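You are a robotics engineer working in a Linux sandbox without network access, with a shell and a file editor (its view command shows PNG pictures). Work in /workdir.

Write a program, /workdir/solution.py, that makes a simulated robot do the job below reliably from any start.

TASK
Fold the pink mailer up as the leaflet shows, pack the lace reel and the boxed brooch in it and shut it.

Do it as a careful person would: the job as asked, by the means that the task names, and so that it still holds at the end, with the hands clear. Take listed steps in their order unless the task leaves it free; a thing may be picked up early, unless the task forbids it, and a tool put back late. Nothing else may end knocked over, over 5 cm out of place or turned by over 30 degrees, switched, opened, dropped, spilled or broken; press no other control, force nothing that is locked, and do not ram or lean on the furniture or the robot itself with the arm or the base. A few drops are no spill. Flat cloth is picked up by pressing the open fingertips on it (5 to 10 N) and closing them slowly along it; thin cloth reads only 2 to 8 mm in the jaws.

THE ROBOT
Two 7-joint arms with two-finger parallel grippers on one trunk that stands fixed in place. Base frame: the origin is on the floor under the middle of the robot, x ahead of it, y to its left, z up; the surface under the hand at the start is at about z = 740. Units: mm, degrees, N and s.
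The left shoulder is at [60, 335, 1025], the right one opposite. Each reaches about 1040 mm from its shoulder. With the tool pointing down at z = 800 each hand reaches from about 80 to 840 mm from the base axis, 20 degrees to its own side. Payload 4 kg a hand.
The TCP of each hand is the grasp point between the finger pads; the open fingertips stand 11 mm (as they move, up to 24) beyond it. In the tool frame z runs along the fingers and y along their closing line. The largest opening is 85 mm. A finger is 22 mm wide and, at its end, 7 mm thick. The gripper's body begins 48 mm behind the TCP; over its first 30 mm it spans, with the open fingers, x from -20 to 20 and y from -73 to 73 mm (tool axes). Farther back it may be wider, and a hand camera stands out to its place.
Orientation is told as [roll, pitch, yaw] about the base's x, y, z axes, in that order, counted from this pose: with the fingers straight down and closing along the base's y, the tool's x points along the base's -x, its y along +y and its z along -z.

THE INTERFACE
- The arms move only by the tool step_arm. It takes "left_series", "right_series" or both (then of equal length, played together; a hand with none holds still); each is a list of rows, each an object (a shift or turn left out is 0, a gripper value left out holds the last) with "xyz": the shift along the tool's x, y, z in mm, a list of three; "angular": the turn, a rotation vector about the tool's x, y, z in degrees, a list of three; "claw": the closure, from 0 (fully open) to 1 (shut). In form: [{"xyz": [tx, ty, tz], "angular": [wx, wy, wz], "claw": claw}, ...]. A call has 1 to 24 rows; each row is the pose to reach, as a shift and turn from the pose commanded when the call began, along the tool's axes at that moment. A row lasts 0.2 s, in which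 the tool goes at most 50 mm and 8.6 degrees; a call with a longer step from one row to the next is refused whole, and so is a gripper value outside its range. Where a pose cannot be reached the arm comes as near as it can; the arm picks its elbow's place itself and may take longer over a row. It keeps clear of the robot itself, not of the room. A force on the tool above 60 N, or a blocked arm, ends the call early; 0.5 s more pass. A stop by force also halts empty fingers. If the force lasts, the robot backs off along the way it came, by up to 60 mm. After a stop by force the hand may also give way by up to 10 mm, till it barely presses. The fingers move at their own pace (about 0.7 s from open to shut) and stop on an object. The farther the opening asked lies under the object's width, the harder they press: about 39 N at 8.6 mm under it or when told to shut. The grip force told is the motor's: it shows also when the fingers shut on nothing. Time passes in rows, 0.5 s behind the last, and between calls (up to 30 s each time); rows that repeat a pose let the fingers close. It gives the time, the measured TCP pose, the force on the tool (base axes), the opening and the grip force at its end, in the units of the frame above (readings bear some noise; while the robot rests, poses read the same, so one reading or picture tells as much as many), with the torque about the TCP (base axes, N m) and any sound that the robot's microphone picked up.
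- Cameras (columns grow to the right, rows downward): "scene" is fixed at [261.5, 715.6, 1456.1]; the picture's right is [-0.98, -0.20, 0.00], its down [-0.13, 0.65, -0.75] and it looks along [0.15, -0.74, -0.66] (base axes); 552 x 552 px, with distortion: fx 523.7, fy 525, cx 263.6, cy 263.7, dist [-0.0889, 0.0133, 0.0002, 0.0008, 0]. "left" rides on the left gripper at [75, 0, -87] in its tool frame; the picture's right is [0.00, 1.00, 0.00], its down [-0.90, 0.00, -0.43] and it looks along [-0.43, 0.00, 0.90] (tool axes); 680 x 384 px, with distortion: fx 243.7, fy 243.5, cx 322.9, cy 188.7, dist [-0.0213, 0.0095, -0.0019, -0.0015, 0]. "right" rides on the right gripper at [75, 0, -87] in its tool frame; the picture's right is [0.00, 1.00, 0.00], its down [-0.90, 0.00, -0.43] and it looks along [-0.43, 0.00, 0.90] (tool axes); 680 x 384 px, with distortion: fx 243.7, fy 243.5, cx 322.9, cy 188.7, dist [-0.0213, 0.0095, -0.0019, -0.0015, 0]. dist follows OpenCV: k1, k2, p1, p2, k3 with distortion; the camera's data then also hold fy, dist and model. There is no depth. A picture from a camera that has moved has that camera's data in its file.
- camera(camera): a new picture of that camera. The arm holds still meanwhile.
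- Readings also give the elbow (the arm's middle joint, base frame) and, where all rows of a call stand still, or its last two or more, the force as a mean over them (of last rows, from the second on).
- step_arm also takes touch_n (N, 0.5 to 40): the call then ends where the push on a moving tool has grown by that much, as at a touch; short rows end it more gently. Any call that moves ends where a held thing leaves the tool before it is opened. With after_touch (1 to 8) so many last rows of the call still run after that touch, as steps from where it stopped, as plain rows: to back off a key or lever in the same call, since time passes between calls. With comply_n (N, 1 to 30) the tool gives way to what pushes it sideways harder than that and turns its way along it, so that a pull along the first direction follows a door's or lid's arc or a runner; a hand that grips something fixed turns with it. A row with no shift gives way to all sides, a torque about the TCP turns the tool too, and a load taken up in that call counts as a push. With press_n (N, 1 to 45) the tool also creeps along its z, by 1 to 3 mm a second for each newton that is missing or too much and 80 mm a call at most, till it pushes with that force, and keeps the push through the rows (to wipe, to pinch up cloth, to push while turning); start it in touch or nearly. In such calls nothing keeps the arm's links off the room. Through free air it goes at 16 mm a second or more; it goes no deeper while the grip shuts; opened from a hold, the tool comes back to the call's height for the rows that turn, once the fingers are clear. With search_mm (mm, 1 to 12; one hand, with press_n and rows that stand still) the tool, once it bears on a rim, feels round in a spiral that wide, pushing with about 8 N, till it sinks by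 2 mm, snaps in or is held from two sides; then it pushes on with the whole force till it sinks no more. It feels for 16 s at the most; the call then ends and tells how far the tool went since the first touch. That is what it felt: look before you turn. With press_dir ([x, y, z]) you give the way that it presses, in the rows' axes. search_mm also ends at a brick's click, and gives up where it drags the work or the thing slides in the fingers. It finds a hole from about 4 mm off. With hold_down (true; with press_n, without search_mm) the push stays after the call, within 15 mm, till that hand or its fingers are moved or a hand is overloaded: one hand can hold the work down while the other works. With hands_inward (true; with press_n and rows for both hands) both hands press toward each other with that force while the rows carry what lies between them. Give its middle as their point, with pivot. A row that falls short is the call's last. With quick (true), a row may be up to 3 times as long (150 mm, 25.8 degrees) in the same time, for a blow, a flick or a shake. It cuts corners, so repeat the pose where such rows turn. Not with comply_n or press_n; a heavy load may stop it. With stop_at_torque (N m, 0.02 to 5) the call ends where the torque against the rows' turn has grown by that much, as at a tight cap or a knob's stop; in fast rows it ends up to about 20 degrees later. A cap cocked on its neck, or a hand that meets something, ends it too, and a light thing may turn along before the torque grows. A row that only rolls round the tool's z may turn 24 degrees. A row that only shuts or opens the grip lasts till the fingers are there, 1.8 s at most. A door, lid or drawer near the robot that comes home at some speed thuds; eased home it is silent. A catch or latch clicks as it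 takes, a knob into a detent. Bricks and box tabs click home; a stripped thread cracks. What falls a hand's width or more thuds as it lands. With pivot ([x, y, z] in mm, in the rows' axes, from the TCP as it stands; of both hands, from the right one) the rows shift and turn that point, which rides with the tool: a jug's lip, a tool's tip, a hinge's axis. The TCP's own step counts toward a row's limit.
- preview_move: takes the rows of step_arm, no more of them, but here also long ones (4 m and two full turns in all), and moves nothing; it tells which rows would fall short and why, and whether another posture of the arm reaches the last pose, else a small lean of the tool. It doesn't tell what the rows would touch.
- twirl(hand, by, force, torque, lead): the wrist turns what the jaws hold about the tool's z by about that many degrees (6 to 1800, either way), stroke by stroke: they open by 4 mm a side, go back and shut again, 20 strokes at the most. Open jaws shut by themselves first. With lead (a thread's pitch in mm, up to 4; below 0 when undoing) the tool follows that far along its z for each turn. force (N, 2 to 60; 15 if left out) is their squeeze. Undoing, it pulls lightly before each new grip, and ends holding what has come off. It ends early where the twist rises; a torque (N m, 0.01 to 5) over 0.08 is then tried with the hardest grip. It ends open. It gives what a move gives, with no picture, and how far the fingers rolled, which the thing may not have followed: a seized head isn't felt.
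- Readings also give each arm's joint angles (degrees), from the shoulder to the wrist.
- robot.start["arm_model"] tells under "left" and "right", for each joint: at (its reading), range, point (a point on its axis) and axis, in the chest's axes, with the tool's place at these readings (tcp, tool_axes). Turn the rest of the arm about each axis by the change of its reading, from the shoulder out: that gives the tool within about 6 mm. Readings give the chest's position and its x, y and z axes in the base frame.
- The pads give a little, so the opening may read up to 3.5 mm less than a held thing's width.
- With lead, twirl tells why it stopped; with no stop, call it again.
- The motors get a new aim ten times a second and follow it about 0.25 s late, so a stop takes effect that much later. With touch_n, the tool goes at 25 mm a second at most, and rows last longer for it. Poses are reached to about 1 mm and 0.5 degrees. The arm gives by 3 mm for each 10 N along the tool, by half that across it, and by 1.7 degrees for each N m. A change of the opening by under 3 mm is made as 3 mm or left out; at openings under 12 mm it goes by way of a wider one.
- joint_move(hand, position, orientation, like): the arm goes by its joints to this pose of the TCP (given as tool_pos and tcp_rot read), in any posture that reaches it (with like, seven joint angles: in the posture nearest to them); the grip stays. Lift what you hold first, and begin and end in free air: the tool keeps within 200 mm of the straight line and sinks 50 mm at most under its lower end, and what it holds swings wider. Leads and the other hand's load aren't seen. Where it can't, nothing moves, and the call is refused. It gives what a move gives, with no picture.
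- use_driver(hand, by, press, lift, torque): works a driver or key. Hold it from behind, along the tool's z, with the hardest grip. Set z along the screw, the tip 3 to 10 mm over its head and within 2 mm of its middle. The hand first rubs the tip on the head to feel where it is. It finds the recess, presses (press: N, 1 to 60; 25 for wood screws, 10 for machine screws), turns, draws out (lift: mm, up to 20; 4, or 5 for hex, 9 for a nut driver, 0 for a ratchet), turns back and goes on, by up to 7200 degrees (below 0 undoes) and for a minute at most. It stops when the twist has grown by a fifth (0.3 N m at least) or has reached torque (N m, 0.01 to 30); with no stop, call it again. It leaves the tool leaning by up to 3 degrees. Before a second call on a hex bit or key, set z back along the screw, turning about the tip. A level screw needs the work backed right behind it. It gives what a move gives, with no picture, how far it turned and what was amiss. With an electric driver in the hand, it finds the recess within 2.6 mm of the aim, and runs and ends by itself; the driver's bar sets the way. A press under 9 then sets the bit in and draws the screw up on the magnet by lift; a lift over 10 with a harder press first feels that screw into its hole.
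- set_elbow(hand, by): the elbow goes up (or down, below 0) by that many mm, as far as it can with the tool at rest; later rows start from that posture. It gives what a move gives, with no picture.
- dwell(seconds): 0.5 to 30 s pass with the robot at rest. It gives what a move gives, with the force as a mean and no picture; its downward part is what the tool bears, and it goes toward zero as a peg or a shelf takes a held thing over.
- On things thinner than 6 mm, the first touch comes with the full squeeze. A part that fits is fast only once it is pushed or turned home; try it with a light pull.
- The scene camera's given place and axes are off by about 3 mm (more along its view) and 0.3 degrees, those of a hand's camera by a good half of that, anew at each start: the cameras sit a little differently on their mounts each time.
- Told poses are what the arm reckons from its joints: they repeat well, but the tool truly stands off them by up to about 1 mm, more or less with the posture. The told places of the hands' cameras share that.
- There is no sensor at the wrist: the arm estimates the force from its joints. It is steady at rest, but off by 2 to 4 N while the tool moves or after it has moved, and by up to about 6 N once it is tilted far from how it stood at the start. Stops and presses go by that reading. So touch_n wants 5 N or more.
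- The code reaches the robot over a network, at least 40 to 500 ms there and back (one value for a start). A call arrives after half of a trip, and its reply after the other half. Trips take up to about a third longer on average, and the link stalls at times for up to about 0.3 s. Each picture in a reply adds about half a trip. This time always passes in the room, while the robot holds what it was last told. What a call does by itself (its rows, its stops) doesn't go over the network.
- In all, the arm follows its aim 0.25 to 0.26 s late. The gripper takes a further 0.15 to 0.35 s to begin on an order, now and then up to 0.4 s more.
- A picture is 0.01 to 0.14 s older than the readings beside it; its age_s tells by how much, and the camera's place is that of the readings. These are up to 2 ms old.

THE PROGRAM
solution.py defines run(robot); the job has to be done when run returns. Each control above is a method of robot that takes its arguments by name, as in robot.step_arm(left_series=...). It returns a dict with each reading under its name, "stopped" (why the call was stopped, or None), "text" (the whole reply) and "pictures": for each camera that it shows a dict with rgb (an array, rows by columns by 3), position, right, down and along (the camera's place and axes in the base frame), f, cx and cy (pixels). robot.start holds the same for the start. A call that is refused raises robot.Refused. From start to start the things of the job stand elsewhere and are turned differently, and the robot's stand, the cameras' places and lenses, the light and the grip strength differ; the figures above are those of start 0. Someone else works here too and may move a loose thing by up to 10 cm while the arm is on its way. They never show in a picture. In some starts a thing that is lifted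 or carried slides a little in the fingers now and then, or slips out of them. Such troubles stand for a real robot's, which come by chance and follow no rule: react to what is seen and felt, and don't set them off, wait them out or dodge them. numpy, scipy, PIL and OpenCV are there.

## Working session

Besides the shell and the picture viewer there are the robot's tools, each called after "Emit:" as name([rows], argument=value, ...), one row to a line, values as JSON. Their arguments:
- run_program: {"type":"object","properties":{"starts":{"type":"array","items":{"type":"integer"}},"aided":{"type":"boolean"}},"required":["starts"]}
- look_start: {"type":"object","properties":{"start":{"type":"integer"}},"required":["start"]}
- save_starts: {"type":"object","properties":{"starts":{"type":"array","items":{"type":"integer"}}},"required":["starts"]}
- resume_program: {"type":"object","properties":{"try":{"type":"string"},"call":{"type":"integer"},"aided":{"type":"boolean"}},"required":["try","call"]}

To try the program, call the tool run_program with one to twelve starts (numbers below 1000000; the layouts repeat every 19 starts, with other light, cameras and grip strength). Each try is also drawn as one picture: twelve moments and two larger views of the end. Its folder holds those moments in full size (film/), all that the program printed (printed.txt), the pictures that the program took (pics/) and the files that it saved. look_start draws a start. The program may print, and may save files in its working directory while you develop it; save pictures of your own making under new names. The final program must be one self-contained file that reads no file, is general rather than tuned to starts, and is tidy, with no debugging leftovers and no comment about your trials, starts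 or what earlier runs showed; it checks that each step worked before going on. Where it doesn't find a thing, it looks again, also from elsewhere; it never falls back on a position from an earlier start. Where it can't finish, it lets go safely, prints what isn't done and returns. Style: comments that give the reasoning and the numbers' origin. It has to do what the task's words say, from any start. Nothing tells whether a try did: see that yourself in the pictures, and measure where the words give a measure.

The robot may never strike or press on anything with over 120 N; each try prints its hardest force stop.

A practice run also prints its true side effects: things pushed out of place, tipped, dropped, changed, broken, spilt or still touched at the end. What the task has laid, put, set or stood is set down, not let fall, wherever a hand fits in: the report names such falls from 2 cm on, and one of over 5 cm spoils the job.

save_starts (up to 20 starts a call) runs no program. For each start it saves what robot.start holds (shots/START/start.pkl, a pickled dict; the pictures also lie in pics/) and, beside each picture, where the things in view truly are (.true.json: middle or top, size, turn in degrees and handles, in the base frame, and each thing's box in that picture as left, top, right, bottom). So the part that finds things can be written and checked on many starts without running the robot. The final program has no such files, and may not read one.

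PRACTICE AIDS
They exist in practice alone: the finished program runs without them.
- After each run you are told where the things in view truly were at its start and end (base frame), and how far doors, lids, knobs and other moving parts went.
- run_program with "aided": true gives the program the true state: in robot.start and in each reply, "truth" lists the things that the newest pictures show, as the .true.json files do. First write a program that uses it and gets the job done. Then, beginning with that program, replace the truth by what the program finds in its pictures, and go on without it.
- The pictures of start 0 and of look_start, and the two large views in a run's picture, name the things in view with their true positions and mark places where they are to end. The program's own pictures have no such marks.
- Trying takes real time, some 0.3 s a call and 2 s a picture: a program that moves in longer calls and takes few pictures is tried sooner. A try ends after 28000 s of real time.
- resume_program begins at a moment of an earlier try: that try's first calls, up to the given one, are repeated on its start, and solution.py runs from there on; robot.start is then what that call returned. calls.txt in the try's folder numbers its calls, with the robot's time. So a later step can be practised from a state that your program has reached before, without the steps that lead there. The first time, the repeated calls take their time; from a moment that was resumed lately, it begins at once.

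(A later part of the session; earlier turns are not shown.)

```bash
cd /workdir; ls; wc -l solution.py dev/*.py | tail -50
```

```text
dev
pics
runs
shots
solution.py
start0
v
  432 solution.py
   17 dev/e1.py
   22 dev/e10.py
   32 dev/e11.py
   25 dev/e12.py
   14 dev/e13.py
    8 dev/e14.py
    8 dev/e15.py
    9 dev/e16.py
    9 dev/e17.py
   10 dev/e18.py
    8 dev/e19.py
   19 dev/e2.py
    3 dev/e20.py
    3 dev/e21.py
   25 dev/e22.py
    6 dev/e23.py
    3 dev/e24.py
    3 dev/e25.py
   12 dev/e26.py
    4 dev/e27.py
    2 dev/e28.py
   29 dev/e3.py
   26 dev/e4.py
   18 dev/e5.py
   23 dev/e6.py
   22 dev/e7.py
   17 dev/e8.py
   18 dev/e9.py
   11 dev/g1.py
   82 dev/geo.py
  196 dev/lib0.py
   18 dev/mont.py
    7 dev/q.py
   65 dev/s2.py
   71 dev/s3.py
   98 dev/s4.py
    5 dev/t1.py
   20 dev/vis.py
 1400 total
```

```bash
cd /workdir; cat dev/lib0.py
```

```text
import numpy as np, cv2, time, os, json
from scipy.spatial.transform import Rotation as Rot
np.set_printoptions(suppress=True, precision=1, linewidth=200)
_LOG=open('log.txt','w')
import builtins
def print(*a): builtins.print(*a,file=_LOG,flush=True)
R0 = np.diag([-1., 1., -1.])
def V(*a): return np.array(a, float)
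def unit(v): v=np.asarray(v,float); return v/np.linalg.norm(v)
def rx(a): return Rot.from_euler('x', a, degrees=True).as_matrix()
def ry(a): return Rot.from_euler('y', a, degrees=True).as_matrix()
def rz(a): return Rot.from_euler('z', a, degrees=True).as_matrix()
def rv(axis,a): return Rot.from_rotvec(unit(axis)*np.radians(a)).as_matrix()
def rpy(r): return Rot.from_euler('xyz', r, degrees=True).as_matrix() @ R0
def to_rpy(R): return Rot.from_matrix(R @ R0.T).as_euler('xyz', degrees=True)
def frame(z, y):
    z=unit(z); y=np.asarray(y,float); y=unit(y-z*(y@z)); return np.c_[np.cross(y,z), y, z]
HANDS=('left','right')
class Bot:
    def __init__(s, robot):
        s.r=robot; s.last=robot.start; s.cmd={}; s.claw={}; s.T={}
        for h in HANDS: s.sync(h); s.claw[h]=None
        s.note(robot.start)
    def note(s, o):
        for t in o.get('truth',[]) or []: s.T[t['name']]=t
    def pose(s,h): return V(*s.last[h+'_tool_pos']), rpy(s.last[h+'_tcp_rot'])
    def sync(s,h): s.cmd[h]=s.pose(h)
    def force(s,h): return V(*s.last[h+'_force'])
    def rows(s, paths, **kw):
        """paths: hand -> list of (p,R,claw)"""
        n=max(len(p) for p in paths.values())
        for h,path in paths.items():
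            d=min(np.linalg.norm(p-309.5*R[:,2]-V(60,335 if h=='left' else -335,1025)) for p,R,c in path)
            if d<262: print('  NEAR',h,round(d))
        for i in range(0,n,24):
            a={}
            end={}
            for h,path in paths.items():
                path=(list(path)+[path[-1]]*(n-len(path)))[i:i+24]
                p0,Q=s.cmd[h]; rows=[]
                for p,R,c in path:
                    row={'xyz':(Q.T@(p-p0)).tolist(),'angular':Rot.from_matrix(Q.T@R).as_rotvec(degrees=True).tolist()}
                    if c is not None: row['claw']=float(c); s.claw[h]=c
                    rows.append(row)
                a[h+'_series']=rows; end[h]=path[-1][:2]
            s.last=s.r.step_arm(**a,**kw); s.note(s.last)
            s.cmd.update(end)
            for k in s.last:
                if ('sound' in k or 'heard' in k) and s.last[k]: print('  SOUND',k,s.last[k])
            if 'click' in s.last['text'] or 'thud' in s.last['text']: print('  TEXT',[l for l in s.last['text'].split('\n') if 'click' in l or 'thud' in l])
            if s.last['stopped']:
                print('  stopped:',s.last['stopped'][:90])
                for h in paths: s.sync(h)
                if 'held thing' in s.last['stopped'] and not getattr(s,'carry',0):
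                    return s.go(**{h:paths[h][-1] for h in paths},**kw)
                return False
            if 'press_n' in kw or 'comply_n' in kw:
                for h in paths: s.sync(h)
            for h in paths:
                e=s.pose(h)[0]-s.cmd[h][0]
                if np.linalg.norm(e)>20: print('  OFF',h,e,s.last['text'][:300],s.last[h+'_joint angles']); raise RuntimeError('off')
        return True
    def go(s, left=None, right=None, mm=40., deg=8., **kw):
        """each hand: list of waypoints (p,R,claw); both lists are played together, leg by leg"""
        W={h:(w if isinstance(w,list) else [w]) for h,w in (('left',left),('right',right)) if w is not None}
        n=max(len(w) for w in W.values()); cur={h:s.cmd[h] for h in W}; out={h:[] for h in W}
        for k in range(n):
            tg={}; m=1
            for h,w in W.items():
                t=w[min(k,len(w)-1)]; p=cur[h][0] if t[0] is None else np.asarray(t[0],float); R=cur[h][1] if t[1] is None else t[1]
                d=Rot.from_matrix(cur[h][1].T@R).as_rotvec()
                tg[h]=(p,R,t[2] if len(t)>2 else None,d)
                m=max(m,int(np.ceil(max(np.linalg.norm(p-cur[h][0])/mm,np.degrees(np.linalg.norm(d))/deg)-1e-6)))
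            for h,(p,R,c,d) in tg.items():
                for j in range(1,m+1):
                    out[h].append((cur[h][0]+(p-cur[h][0])*j/m, cur[h][1]@Rot.from_rotvec(d*j/m).as_matrix(), c))
                cur[h]=(p,R)
        return s.rows(out,**kw)
    def press(s,h,n,rows=3,hold=True,**kw):
        p,R=s.cmd[h]
        return s.rows({h:[(p,R,None)]*rows},press_n=n,hold_down=hold,press_dir=(R.T@V(0,0,-1)).tolist(),**kw)
    def cam(s,c):
        o=s.r.camera(camera=c); s.note(o); s.pic=o; return o['pictures'][c]
    def st(s,tag=''):
        o=s.last
        print(tag,'t=%.1f'%o['time'],' | '.join('%s p%s e%s F%s g%.1f/%.0f'%(h[0],V(*o[h+'_tool_pos']),s.pose(h)[0]-s.cmd[h][0],V(*o[h+'_force']),o[h+'_finger_gap'],o[h+'_finger_force']) for h in HANDS))
    def ang(s,tag=''):
        m=s.T.get('pink mailer',{})
        print(tag,m.get('centre'),m.get('yaw'),m.get('tilt'),' '.join('%s=%.0f'%(''.join(w[0] for w in n.split()[2:]),t['now']) for n,t in sorted(s.T.items()) if abs(t.get('now',0))>0.5))
TIP=24.
class Fr:
    """mailer frame: origin on the table under the base's middle"""
    def __init__(s,c,yaw): s.c=V(c[0],c[1],740.); s.R=rz(yaw); s.yaw=yaw
    def p(s,*a): return s.c+s.R@V(*a)
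    def tip(s,t,R,c=None,ty=0,tx=0,tz=TIP):
        Rw=s.R@R; return (s.p(*t)-Rw@V(tx,ty,tz),Rw,c)
    def inv(s,p): return s.R.T@(np.asarray(p,float)-s.c)
def true_frame(b):
    m=b.T['pink mailer']; return Fr(m['centre'],m['yaw']+90)
_B=np.array([[0,1,0],[0,0,1],[1,0,0.]]); _S=np.diag([1.,-1,1])
def side(s,el,roll=0,back=0):
    """hand of side s (-1 right,+1 left) coming from its own side; roll 0 camera on top, 90 camera to the front"""
    R=rz(back)@rx(-el)@ry(-roll)@_B
    return R if s<0 else _S@R@_S
def tipz(gap): return 24-30.3*(0.997-np.sqrt(1-((gap/2+4.5)/57.15)**2))
def claw(gap): return float(np.clip(1-gap/85.,0,1))
def _lift(s,h,d=V(0,0,30),c=None):
    s.go(**{h:(s.cmd[h][0]+d,None,c)}); s.sync(h)
Bot.lift=_lift
def _dw(s,t): s.last=s.r.dwell(seconds=t); s.note(s.last)
Bot.dw=_dw
def onwall(M,th,r,y,R,sx=1):
    """shut tip against the outer face of the back (sx=1) or front (-1) wall at angle th"""
    a=np.radians(th); u=V(sx*np.cos(a),0,np.sin(a)); n=V(-sx*np.sin(a),0,np.cos(a))
    d=max((R@V(i*11,j*7,0))@n for i in (1,-1) for j in (1,-1))
    return M.tip(V(sx*51.6,y,1.4)+r*u-(1.4+d)*n,R,1)
def ontop(M,x,y,z,R):
    """lowest corner of shut tip at height z"""
    d=max(-(R@V(i*11,j*7,0))[2] for i in (1,-1) for j in (1,-1))
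    return M.tip((x,y,z+d),R,1)
def onarc(M,a,r,y,R,th):
    """shut tip behind a flap of direction th, contact at polar (a,r) about the back crease"""
    a=np.radians(a); t=np.radians(th); n=V(-np.sin(t),0,np.cos(t))
    d=max((R@V(i*11,j*7,0))@n for i in (1,-1) for j in (1,-1))
    return M.tip(V(51.6+r*np.cos(a),y,1.4+r*np.sin(a))-d*n,R,1)
def _rep(b,t,h='right'): b.ang('%s t=%.0f F%s e%s'%(t,b.last['time'],b.force(h),b.pose(h)[0]-b.cmd[h][0]))
Bot.rep=_rep
HAND={-1:'right',1:'left'}
CORN=[V(i*11,j*7,0) for i in (1,-1) for j in (1,-1)]+[V(i*11,j*13,-6) for i in (1,-1) for j in (1,-1)]
def ear(b,M,s,sx,pre=[]):
    h=HAND[s]; R=side(s,28,0,-sx*(16 if sx>0 else 10))
    def P(a,r):
        a=np.radians(a); u=V(-sx*np.sin(a),s*np.cos(a),0); n=V(-sx*np.cos(a),-s*np.sin(a),0)
        c=max((R@k for k in CORN),key=lambda c:c@n)
        t=V(sx*53,s*79.8,0)+r*u-1.4*n-c; t[2]=17
        return M.tip(t,R,1)
    Q=lambda u,v,z=17: M.tip((sx*u,s*v,z),R,1)
    b.go(**{h:pre+[Q(84,150,25),Q(82,114)]+[P(a,r) for a,r in ((10,40),(35,39),(60,37),(85,35),(110,34),(130,33),(150,32),(171,32))]},mm=30); b.rep('in',h)
    b.go(**{h:[P(a,r) for a,r in ((171,32),(150,32),(125,33),(100,34))]+[Q(22,105),Q(22,145,22)]},mm=30); b.rep('out',h)
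def pinch_front(b,M,s,other=None):
    RP=side(s,60,0); P=lambda z,g,v=42: M.tip((-51.8,s*v,z),RP,claw(g)); h=HAND[s]
    kw={h:[M.tip((-55,s*120,120),side(s,45),claw(35)),P(80,35,66),P(38,35)]}
    if other: kw[HAND[-s]]=other
    b.go(**kw); b.go(**{h:[P(38,0)]*4}); b.press(h,20); b.rep('hold',h)
def wall1(b,M,s,pre=[]):
    h=HAND[s]; X=lambda v,z,el=98: M.tip((-28,s*v,z),side(s,el,0),1,tx=11)
    A=lambda a,r,el: X(83.2+r*np.cos(np.radians(a)),1.4+r*np.sin(np.radians(a)),el)
    b.go(**{h:pre+[X(230,50),X(226,6)]})
    b.go(**{h:[X(224,-1.5),X(216,-1.5),X(207.5,-1.5),X(207.5,-1.5),X(207.3,5),X(206,12),X(202.5,22),X(195,33,95),X(184,42,88),X(172,47,80),X(161,49,72)]},mm=20); b.rep('lift',h)
    b.go(**{h:[A(45,90.5,66),A(60,89.5,60)]},mm=20); b.rep('arc',h)
    b.go(**{h:[A(75,88.5,55),A(90,88,50),A(105,87.5,45),A(118,87,45)]},mm=25); b.rep('peak',h)
def wall1b(b,M,s):
    h=HAND[s]; X=lambda v,z,el=98: M.tip((-28,s*v,z),side(s,el,0),1,tx=11)
    Y=lambda v,z,el: M.tip((-5,s*v,z),ry(-15)@side(s,el,90),1,ty=-s*7)
    A=lambda a,r,el: Y(83.2+r*np.cos(np.radians(a)),1.4+r*np.sin(np.radians(a)),el)
    b.go(**{h:[Y(165,48,38)]}); b.rep('rest',h)
    b.go(**{h:[A(38,77,38),A(50,77,40),A(65,77,48),A(80,77,56),A(95,77,65)]},mm=20); b.rep('up',h)
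    b.go(**{h:[Y(72,73,72),Y(68,66,80)]},mm=20); b.rep('p1',h)
    b.go(**{h:[Y(65,60,88)]},mm=20); b.rep('p2',h)
    b.go(**{h:[Y(65,55,95)]},mm=20); b.rep('p3',h); b.cam(h)
    b.go(**{h:[Y(70,72,85),Y(85,82,70),Y(125,75,50),Y(165,62,40)]}); b.rep('rest',h)
def wall2(b,M,s):
    h=HAND[s]
    def T(v,z,el,g,tl=15): return M.tip((-5,s*v,z),ry(-tl)@side(s,el,90),claw(g),ty=s*g/2,tz=tipz(g))
    b.go(**{h:[T(195,38,38,50)]*3+[T(165,42,38,50),T(135,46,38,50),T(110,47,38,50),T(86,46,38,50)]},mm=30); b.rep('w2b',h)
    b.go(**{h:[T(85.5,44,60,50),T(85.5,38,75,45),T(85.5,32,90,40),T(85.5,27,90,34)]},mm=20); b.rep('over',h); b.cam(h)
    b.go(**{h:[T(85,25,90,22)]*2+[M.tip((-5,s*80,23),ry(-15)@R0,1)]*5},mm=20); b.rep('shut',h); b.st()
    b.go(**{h:[M.tip((-5,s*78,23),ry(-15)@R0,claw(30))]*3+[M.tip((-25,s*78,90),ry(-15)@R0,claw(30))]}); b.rep('free',h); b.cam(h)
def nudge(b,M,s):
    h=HAND[s]; R=side(s,15,-30,28)
    W=lambda th,y=62: onwall(M,th,45,s*y,R)
    b.go(**{h:[M.tip((95,s*150,45),R,1),W(55,110),W(55),W(75),W(97),W(97)]}); b.rep('nudge',h)
    b.go(**{h:[W(62),W(60,150)]}); b.rep('nudged',h)
def unpinch(b,M,s):
    h=HAND[s]; b.go(**{h:[(None,None,claw(35))]*3+[M.tip((-52,s*66,90),side(s,60,0),claw(35))]}); b.sync(h)
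def hold_ears(b,M,s):
    h=HAND[s]; R=side(s,25,0); E=lambda z,g,v=73: M.tip((1,s*v,z),R,claw(g),tx=-11,tz=tipz(g))
    b.go(**{h:[E(100,58,120),E(75,58),E(62,58)]}); b.press(h,14,hold=False); b.rep('on ears',h)
    p,R=b.cmd[h]; b.rows({h:[(p-R[:,2]*2,R,claw(26))]*6},press_n=18,hold_down=True,press_dir=(R.T@V(0,0,-1)).tolist()); b.rep('drawn',h); b.st(); b.cam(h)
def wall0(b,M,s,pre=[],roll=9):
    h=HAND[s]; o=HAND[-s]; p,R=b.pose(o); c=M.p(0,-s*83,0); Q=M.R@rx(s*roll)@M.R.T
    X=lambda v,z,el=26: M.tip((-22,s*v,z),side(s,el,0),1)
    b.cmd[o]=(p,R)
    b.go(**{h:pre+[X(240,16)],o:[(p,R)]*len(pre)+[(c+Q@(p+V(0,0,1)-c),Q@R)]},deg=3); b.rep('rolled',h)
    b.go(**{h:[X(190,14)]}); b.rep('under',h); b.cam(h)
    b.go(**{o:(p,R)},deg=3); b.press(o,20); b.rep('down',h)
    def A(a,r,el,ph):
        u=V(np.cos(np.radians(a)),np.sin(np.radians(a))); n=V(np.sin(np.radians(ph)),-np.cos(np.radians(ph)))
        d=11*abs(np.cos(np.radians(ph-el)))+1.4; q=V(83.2,1.4)+r*u+d*n
        return X(q[0],q[1],el)
    b.go(**{h:[A(25,101,26,40)]},mm=20); b.rep('25',h)
    b.go(**{h:[A(40,99,26,60),A(55,97,30,80)]},mm=20); b.rep('55',h)
    b.go(**{h:[A(70,95,35,95),A(85,93,40,110)]},mm=20); b.rep('85',h)
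    b.go(**{h:[A(100,91,45,130),A(112,88,50,150)]},mm=20); b.rep('112',h)
    b.go(**{h:[A(120,80,60,170),A(125,70,65,190)]},mm=20); b.rep('125',h); b.cam(h)
    b.go(**{h:[X(55,85,60),X(90,95,50),X(140,85,42),X(180,65,38)]}); b.rep('rest',h)
```

```bash
cd /workdir; cat dev/s2.py dev/s3.py
```

```text
def A_(b,k):
    for n,t in b.T.items():
        if ''.join(w[0] for w in n.split()[2:])==k and 'now' in t: return t['now']
def need(b,k,lo,hi=999):
    if not lo<=A_(b,k)<=hi: raise SystemExit
def carry(b,M,M2):
    def at(F,s,c,z): return F.tip((s*(64+c),s*(135+c),z),R0,1)
    b.go(left=[at(M,1,9,40),at(M,1,9,4)],right=[at(M,-1,9,40),at(M,-1,9,4)])
    b.go(left=[at(M,1,9,-.5),at(M,1,1.5,-.5)],right=[at(M,-1,9,-.5),at(M,-1,1.5,-.5)],mm=8)
    n=max(2,int(abs(M2.yaw-M.yaw)/5)+1,int(np.linalg.norm(M2.c-M.c)/20)+1)
    Fs=[Fr(M.c+(M2.c-M.c)*k/n,M.yaw+(M2.yaw-M.yaw)*k/n) for k in range(1,n+1)]
    b.go(left=[at(F,1,1.5,-.5) for F in Fs]+[at(M2,1,1.5,-.5),at(M2,1,8,0),at(M2,1,8,40)],right=[at(F,-1,1.5,-.5) for F in Fs]+[at(M2,-1,1.5,-.5),at(M2,-1,8,0),at(M2,-1,8,40)]); b.rep('carried')
def front(b,M):
    RL=side(1,47,90,15)
    F=lambda x,z,lean=-12: M.tip((x,-26,z),ry(lean)@R0,1,tx=-11)
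    b.go(left=[ontop(M,24,60,60,RL),ontop(M,24,15,25,RL),ontop(M,24,15,5,RL)],right=[F(-128,50),F(-124,25),F(-120,-20)]); b.press('left',30); b.rep('hold')
    arc=lambda a,d=20: F(-51.6-62*np.cos(np.radians(a))+d*.21+5,62*np.sin(np.radians(a))-d)
    b.go(right=[arc(a) for a in (0,0,8,16,26,38,50)],mm=20); b.rep('f50'); need(b,'fw',35)
    def W(th,el,lean,dz=0,r=52):
        p,R,c=onwall(M,th,r,-26,ry(-lean)@side(-1,el,90),-1); return (p-V(0,0,dz),R,c)
    b.go(right=[W(65,90,10,r=44),W(80,88,8,r=48),W(100,85,8,r=50),W(120,80,8),W(140,78,8,2)],mm=25); b.rep('f140')
    b.go(right=[W(152,78,8,8),W(160,78,8,10)],mm=6); b.rep('f160'); b.dw(4); b.rep('held'); b.cam('scene')
    b.go(right=[W(th,80,8) for th in (150,130,110,90,70)]+[M.tip((-85,-26,90),side(-1,80,90),1)]); b.rep('free'); need(b,'fw',80)
def roll(b,M,s,a,c0,other=None):
    """holder on side s tips the blank about its own edge"""
    o=HAND[s]; p,R=b.pose(o); b.cmd[o]=(p,R); c=M.p(0,s*c0,2); Q=M.R@rx(-s*a)@M.R.T
    kw={o:[(c+Q@(p+V(0,0,2)-c),Q@R)]}
    if other: kw[HAND[-s]]=other
    b.go(**kw,deg=4); return p,R
def back(b,M):
    RB=side(-1,38,0,-12)
    b.go(left=(b.cmd['left'][0]+V(0,15,85),None)); b.sync('left')
    pinch_front(b,M,1,[M.tip((30,-120,130),side(-1,70,45),1),M.tip((150,-140,90),RB,1),ontop(M,238,-105,25,RB)])
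    M=true_frame(b)
    p,R=roll(b,M,1,12,126,ontop(M,238,-95,2,RB)); b.rep('rolled')
    b.go(right=ontop(M,238,-56,2,RB)); b.rep('under'); b.cam('right')
    b.go(left=(p,R),deg=4); b.press('left',20); b.rep('down')
    A=lambda a,ro: onarc(M,a+5,187,-55,side(-1,38-a*.08,a*.85,-12+a*.3),a+5)
    b.go(right=[A(8,0),A(20,0)]); b.rep('20'); need(b,'bw',12)
    b.go(right=[A(a,0) for a in (35,50,65)]); b.rep('65')
    b.go(right=[A(a,0) for a in (80,92,101)]); b.rep('104'); b.cam('scene')
    b.go(right=[A(a,0) for a in (90,75,60,45)]); b.rep('rest')
    b.go(right=(b.cmd['right'][0]+M.R@V(0,-75,0),None))
def pinch_back(b,M,s=-1,bw=56):
    h=HAND[s]; c=V(51.6,0,1.4)
    def P(th,v,g): Q=ry(90-th); return M.tip(c+Q@V(0,s*v,31),Q@side(s,21,0),claw(g))
    b.go(**{h:[M.tip((130,s*170,110),side(s,30,-20),claw(44)),P(bw,150,44),P(bw,72,44)]}); b.rep('in',h); b.cam(h)
    b.go(**{h:[P(70,70,30),P(90,65,20),P(90,64,0),P(90,64,0),P(90,64,0),P(90,64,0)]},deg=6); b.press(h,20); b.rep('hold',h); b.st()
def ear(b,M,s,sx,pre=[],z=14,u0=84):
    h=HAND[s]; R=side(s,28,0,-sx*(16 if sx>0 else 10))
    def P(a,r):
        a=np.radians(a); u=V(-sx*np.sin(a),s*np.cos(a),0); n=V(-sx*np.cos(a),-s*np.sin(a),0)
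        c=max((R@k for k in CORN),key=lambda c:c@n)
        t=V(sx*53,s*79.8,0)+r*u-1.4*n-c; t[2]=z
        return M.tip(t,R,1)
    Q=lambda u,v,z=z: M.tip((sx*u,s*v,z),R,1)
    b.go(**{h:pre+[Q(u0,150,25),Q(u0-2,112)]+[P(a,r) for a,r in ((10,40),(35,39))]},mm=30); b.rep('35',h)
    b.go(**{h:[P(a,r) for a,r in ((60,37),(85,35),(110,34),(130,33),(150,32),(165,32))]},mm=30); b.rep('in',h)
    b.go(**{h:[P(a,r) for a,r in ((165,32),(150,32),(125,33),(100,34))]+[Q(22,105),Q(22,145,22)]},mm=30); b.rep('out',h)

def pinch_front(b,M,s,other=None):
    RP=side(s,80,0); P=lambda z,g,v=38: M.tip((-51.8,s*v,z),RP,claw(g)); h=HAND[s]
    kw={h:[M.tip((-10,s*60,110),side(s,70,45),claw(35)),P(85,35,48),P(36,35)]}
    if other: kw[HAND[-s]]=other
    b.go(**kw); b.go(**{h:[P(36,0)]*4}); b.rep('hold',h)
def back0(b,M):
    RL=side(1,50,90,50); y=-26
    F=lambda x,z,lean=12: M.tip((x,y,z),ry(-lean)@R0,1,tx=-11)
    b.go(left=[ontop(M,88,60,60,RL),ontop(M,88,10,25,RL),ontop(M,88,10,5,RL)],right=[F(-128,50),F(-124,25),F(-120,-20)]); b.press('left',20); b.rep('hold')
    def arc(a,lean,d=20): return F(51.6-165*np.cos(np.radians(a))+d*np.tan(np.radians(lean))+3,165*np.sin(np.radians(a))-d,lean)
    b.go(right=[arc(0,12),arc(4,12),arc(10,12),arc(20,14),arc(32,18)],mm=25); b.rep('32'); need(b,'bw',22)
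    def W(a,lean,r=146): return F(51.6-r*np.cos(np.radians(a))-1.4*np.sin(np.radians(a)),r*np.sin(np.radians(a)),lean)
    b.go(right=[arc(45,22),W(60,24),W(75,24),W(88,24),W(96,24),W(96,24)]); b.rep('96')
    b.go(right=[W(80,20),W(62,16),W(45,12),F(-75,165,0)]); b.rep('rest'); b.cam('right')
    T=lambda a,r=140: M.tip((51.6-r*np.cos(np.radians(a))+4,y,r*np.sin(np.radians(a))+4),R0,1,tx=11)
    RH=side(1,52,90,8)
    b.go(left=[ontop(M,88,40,40,RL),ontop(M,60,150,130,RH)],right=[F(-75,165,0),T(70,165)]); b.sync('left')
    b.go(right=[T(56),T(42),T(28),T(14),T(3)]); b.rep('flat')
def front(b,M):
    RL=side(1,52,90,8)
    F=lambda x,z,lean=-12: M.tip((x,-26,z),ry(lean)@R0,1,tx=-11)
    b.go(left=[ontop(M,22,60,60,RL),ontop(M,24,15,25,RL),ontop(M,24,15,5,RL)],right=[F(-110,30),F(-124,15),F(-120,-20)]); b.press('left',30); b.rep('hold')
    arc=lambda a,d=20: F(-51.6-62*np.cos(np.radians(a))+d*.21+5,62*np.sin(np.radians(a))-d)
    b.go(right=[arc(a) for a in (0,0,8,16,26,38,50)],mm=20); b.rep('f50'); need(b,'fw',35)
    def W(th,el,lean,dz=0,r=52):
        p,R,c=onwall(M,th,r,-26,ry(-lean)@side(-1,el,90),-1); return (p-V(0,0,dz),R,c)
    b.go(right=[W(65,90,10,r=44),W(80,88,8,r=48),W(100,85,8,r=50),W(120,80,8),W(140,78,8,2)],mm=25); b.rep('f140')
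    b.go(right=[W(152,78,8,8),W(160,78,8,10)],mm=6); b.rep('f160'); b.dw(3); b.rep('held')
    b.go(right=[W(th,80,8) for th in (150,130,110,90,70)]+[M.tip((-85,-26,90),side(-1,80,90),1)]); b.rep('free'); need(b,'fw',80)
def pinch_back(b,M,s=-1):
    h=HAND[s]; o=HAND[-s]
    def P(th,v,g,dx=0): return M.tip((51.6+dx,s*v,32),ry(90-th)@side(s,21,0),claw(g),tz=tipz(g))
    b.go(**{h:[M.tip((-20,s*130,140),side(s,60,45),claw(50)),M.tip((76,s*170,90),side(s,30,-18),claw(50)),P(72,150,50,24),P(72,85,50,24)],o:[(b.cmd[o][0]+V(0,-s*30,40),None),M.tip((0,-s*170,130),side(-s,45,45),1)]}); b.sync(o); b.rep('in',h); b.cam(h)
    b.go(**{h:[P(80,74,36,12),P(90,65,20,2)]+[P(90,64,0)]*5},deg=5); b.rep('hold',h); b.st()
def drag(b,M,M2,h):
    p,R=b.pose(h); Q=M2.R@M.R.T; b.cmd[h]=(p,R)
    b.go(**{h:[(p+V(0,0,1.5),R),(M2.c+Q@(p-M.c)+V(0,0,1.5),Q@R),(M2.c+Q@(p-M.c),Q@R)]},mm=30); b.press(h,20); b.rep('dragged',h)
def pinch_back(b,M,s=-1):
    h=HAND[s]; o=HAND[-s]; RH=side(-s,52,90,8)
    def P(th,v,g,dx=0): return M.tip((51.6+dx,s*v,32),ry(90-th)@side(s,21,0),claw(g),tz=tipz(g))
    b.go(**{h:[M.tip((-20,s*130,140),side(s,60,45),claw(50)),M.tip((76,s*170,90),side(s,30,-18),claw(50)),P(70,150,50,28)],o:[ontop(M,20,-s*18,20,RH),ontop(M,-24,-s*30,18,RH),ontop(M,-24,-s*30,5,RH)]}); b.press(o,20)
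    b.go(**{h:[P(70,90,50,28)]}); b.rep('in',h)
    b.go(**{h:[P(74,88,50,5),P(80,76,50,-12),P(90,66,50,-21)]},mm=15); b.rep('up',h)
    b.go(**{h:[P(90,64,34,-14),P(90,64,18,-6)]+[P(90,64,0)]*5},deg=5); b.rep('hold',h); b.st(); b.cam(h)
    b.go(**{o:[(b.cmd[o][0]+V(0,-s*30,60),None),M.tip((20,-s*150,130),side(-s,45,45,8),1)]}); b.sync(o)
def nudge(b,M,s,sx=-1):
    h=HAND[s]; R=side(s,28,0,0); Q=lambda u,v,z=42: M.tip((sx*u,s*v,z),R,1)
    b.go(**{h:[Q(84,130),Q(84,66),Q(66,66),Q(60,66),Q(60,66)]}); b.rep('nudge',h)
    b.go(**{h:[Q(74,66),Q(74,150,45)]}); b.rep('nudged',h)
def wall0(b,M,s,pre=[],roll=9,ax=120):
    h=HAND[s]; o=HAND[-s]; p,R=b.pose(o); c=M.p(0,-s*ax,0); Q=M.R@rx(s*roll)@M.R.T
    X=lambda v,z,el=33: M.tip((-22,s*v,z),side(s,el,0),1)
    b.cmd[o]=(p,R)
    b.go(**{h:pre+[X(235,13)],o:[(c+Q@(p+V(0,0,9)-c),Q@R)]},deg=3); b.rep('rolled',h)
    b.go(**{h:[X(194,12)]}); b.rep('under',h); b.cam(h)
    b.go(**{o:(p,R)},deg=3); b.press(o,20); b.rep('down',h)
    def A(a,r,el,ph):
        u=V(np.cos(np.radians(a)),np.sin(np.radians(a))); n=V(np.sin(np.radians(ph)),-np.cos(np.radians(ph)))
        d=11*abs(np.cos(np.radians(ph-el)))+1.4; q=V(83.2,1.4)+r*u+d*n
        return X(q[0],q[1],el)
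    b.go(**{h:[A(25,101,30,40)]},mm=20); b.rep('25',h)
    b.go(**{h:[A(40,99,28,60),A(55,97,30,80)]},mm=20); b.rep('55',h)
    b.go(**{h:[A(70,95,35,95),A(85,93,40,110)]},mm=20); b.rep('85',h)
    b.go(**{h:[A(100,91,45,130),A(112,88,50,150)]},mm=20); b.rep('112',h)
    b.go(**{h:[A(120,80,60,170),A(125,70,65,190)]},mm=20); b.rep('125',h); b.cam(h)
    b.go(**{h:[X(55,85,60),X(90,95,50),X(140,85,42),X(180,65,38)]}); b.rep('rest',h)
def wall3(b,M,s):
    h=HAND[s]; R=ry(-15)@R0
    b.go(**{h:[M.tip((-10,s*78,95),R,1)]*2+[M.tip((0,s*74,71),R,1)]})
    b.press(h,14,rows=8,hold=False); b.rep('press',h); b.lift(h)
def pinch_front(b,M,s,other=None):
    RP=side(s,60,0); P=lambda z,g,v=40: M.tip((-52.5,s*v,z),RP,claw(g)); h=HAND[s]
    b.go(**{h:[M.tip((-30,s*75,125),side(s,70,45),claw(35)),P(80,35,64),P(38,35)]}); b.go(**{h:[P(38,0)]*5}); b.press(h,20); b.rep('hold',h)
def unpinch_back(b,M,s):
    h=HAND[s]; P=lambda v,g,z=34: M.tip((54,s*v,z),side(s,21,0),claw(g))
    b.sync(h); b.go(**{h:[(None,None,claw(30))]*4+[P(150,30,40)]}); b.rep('released',h); b.sync(h)
```

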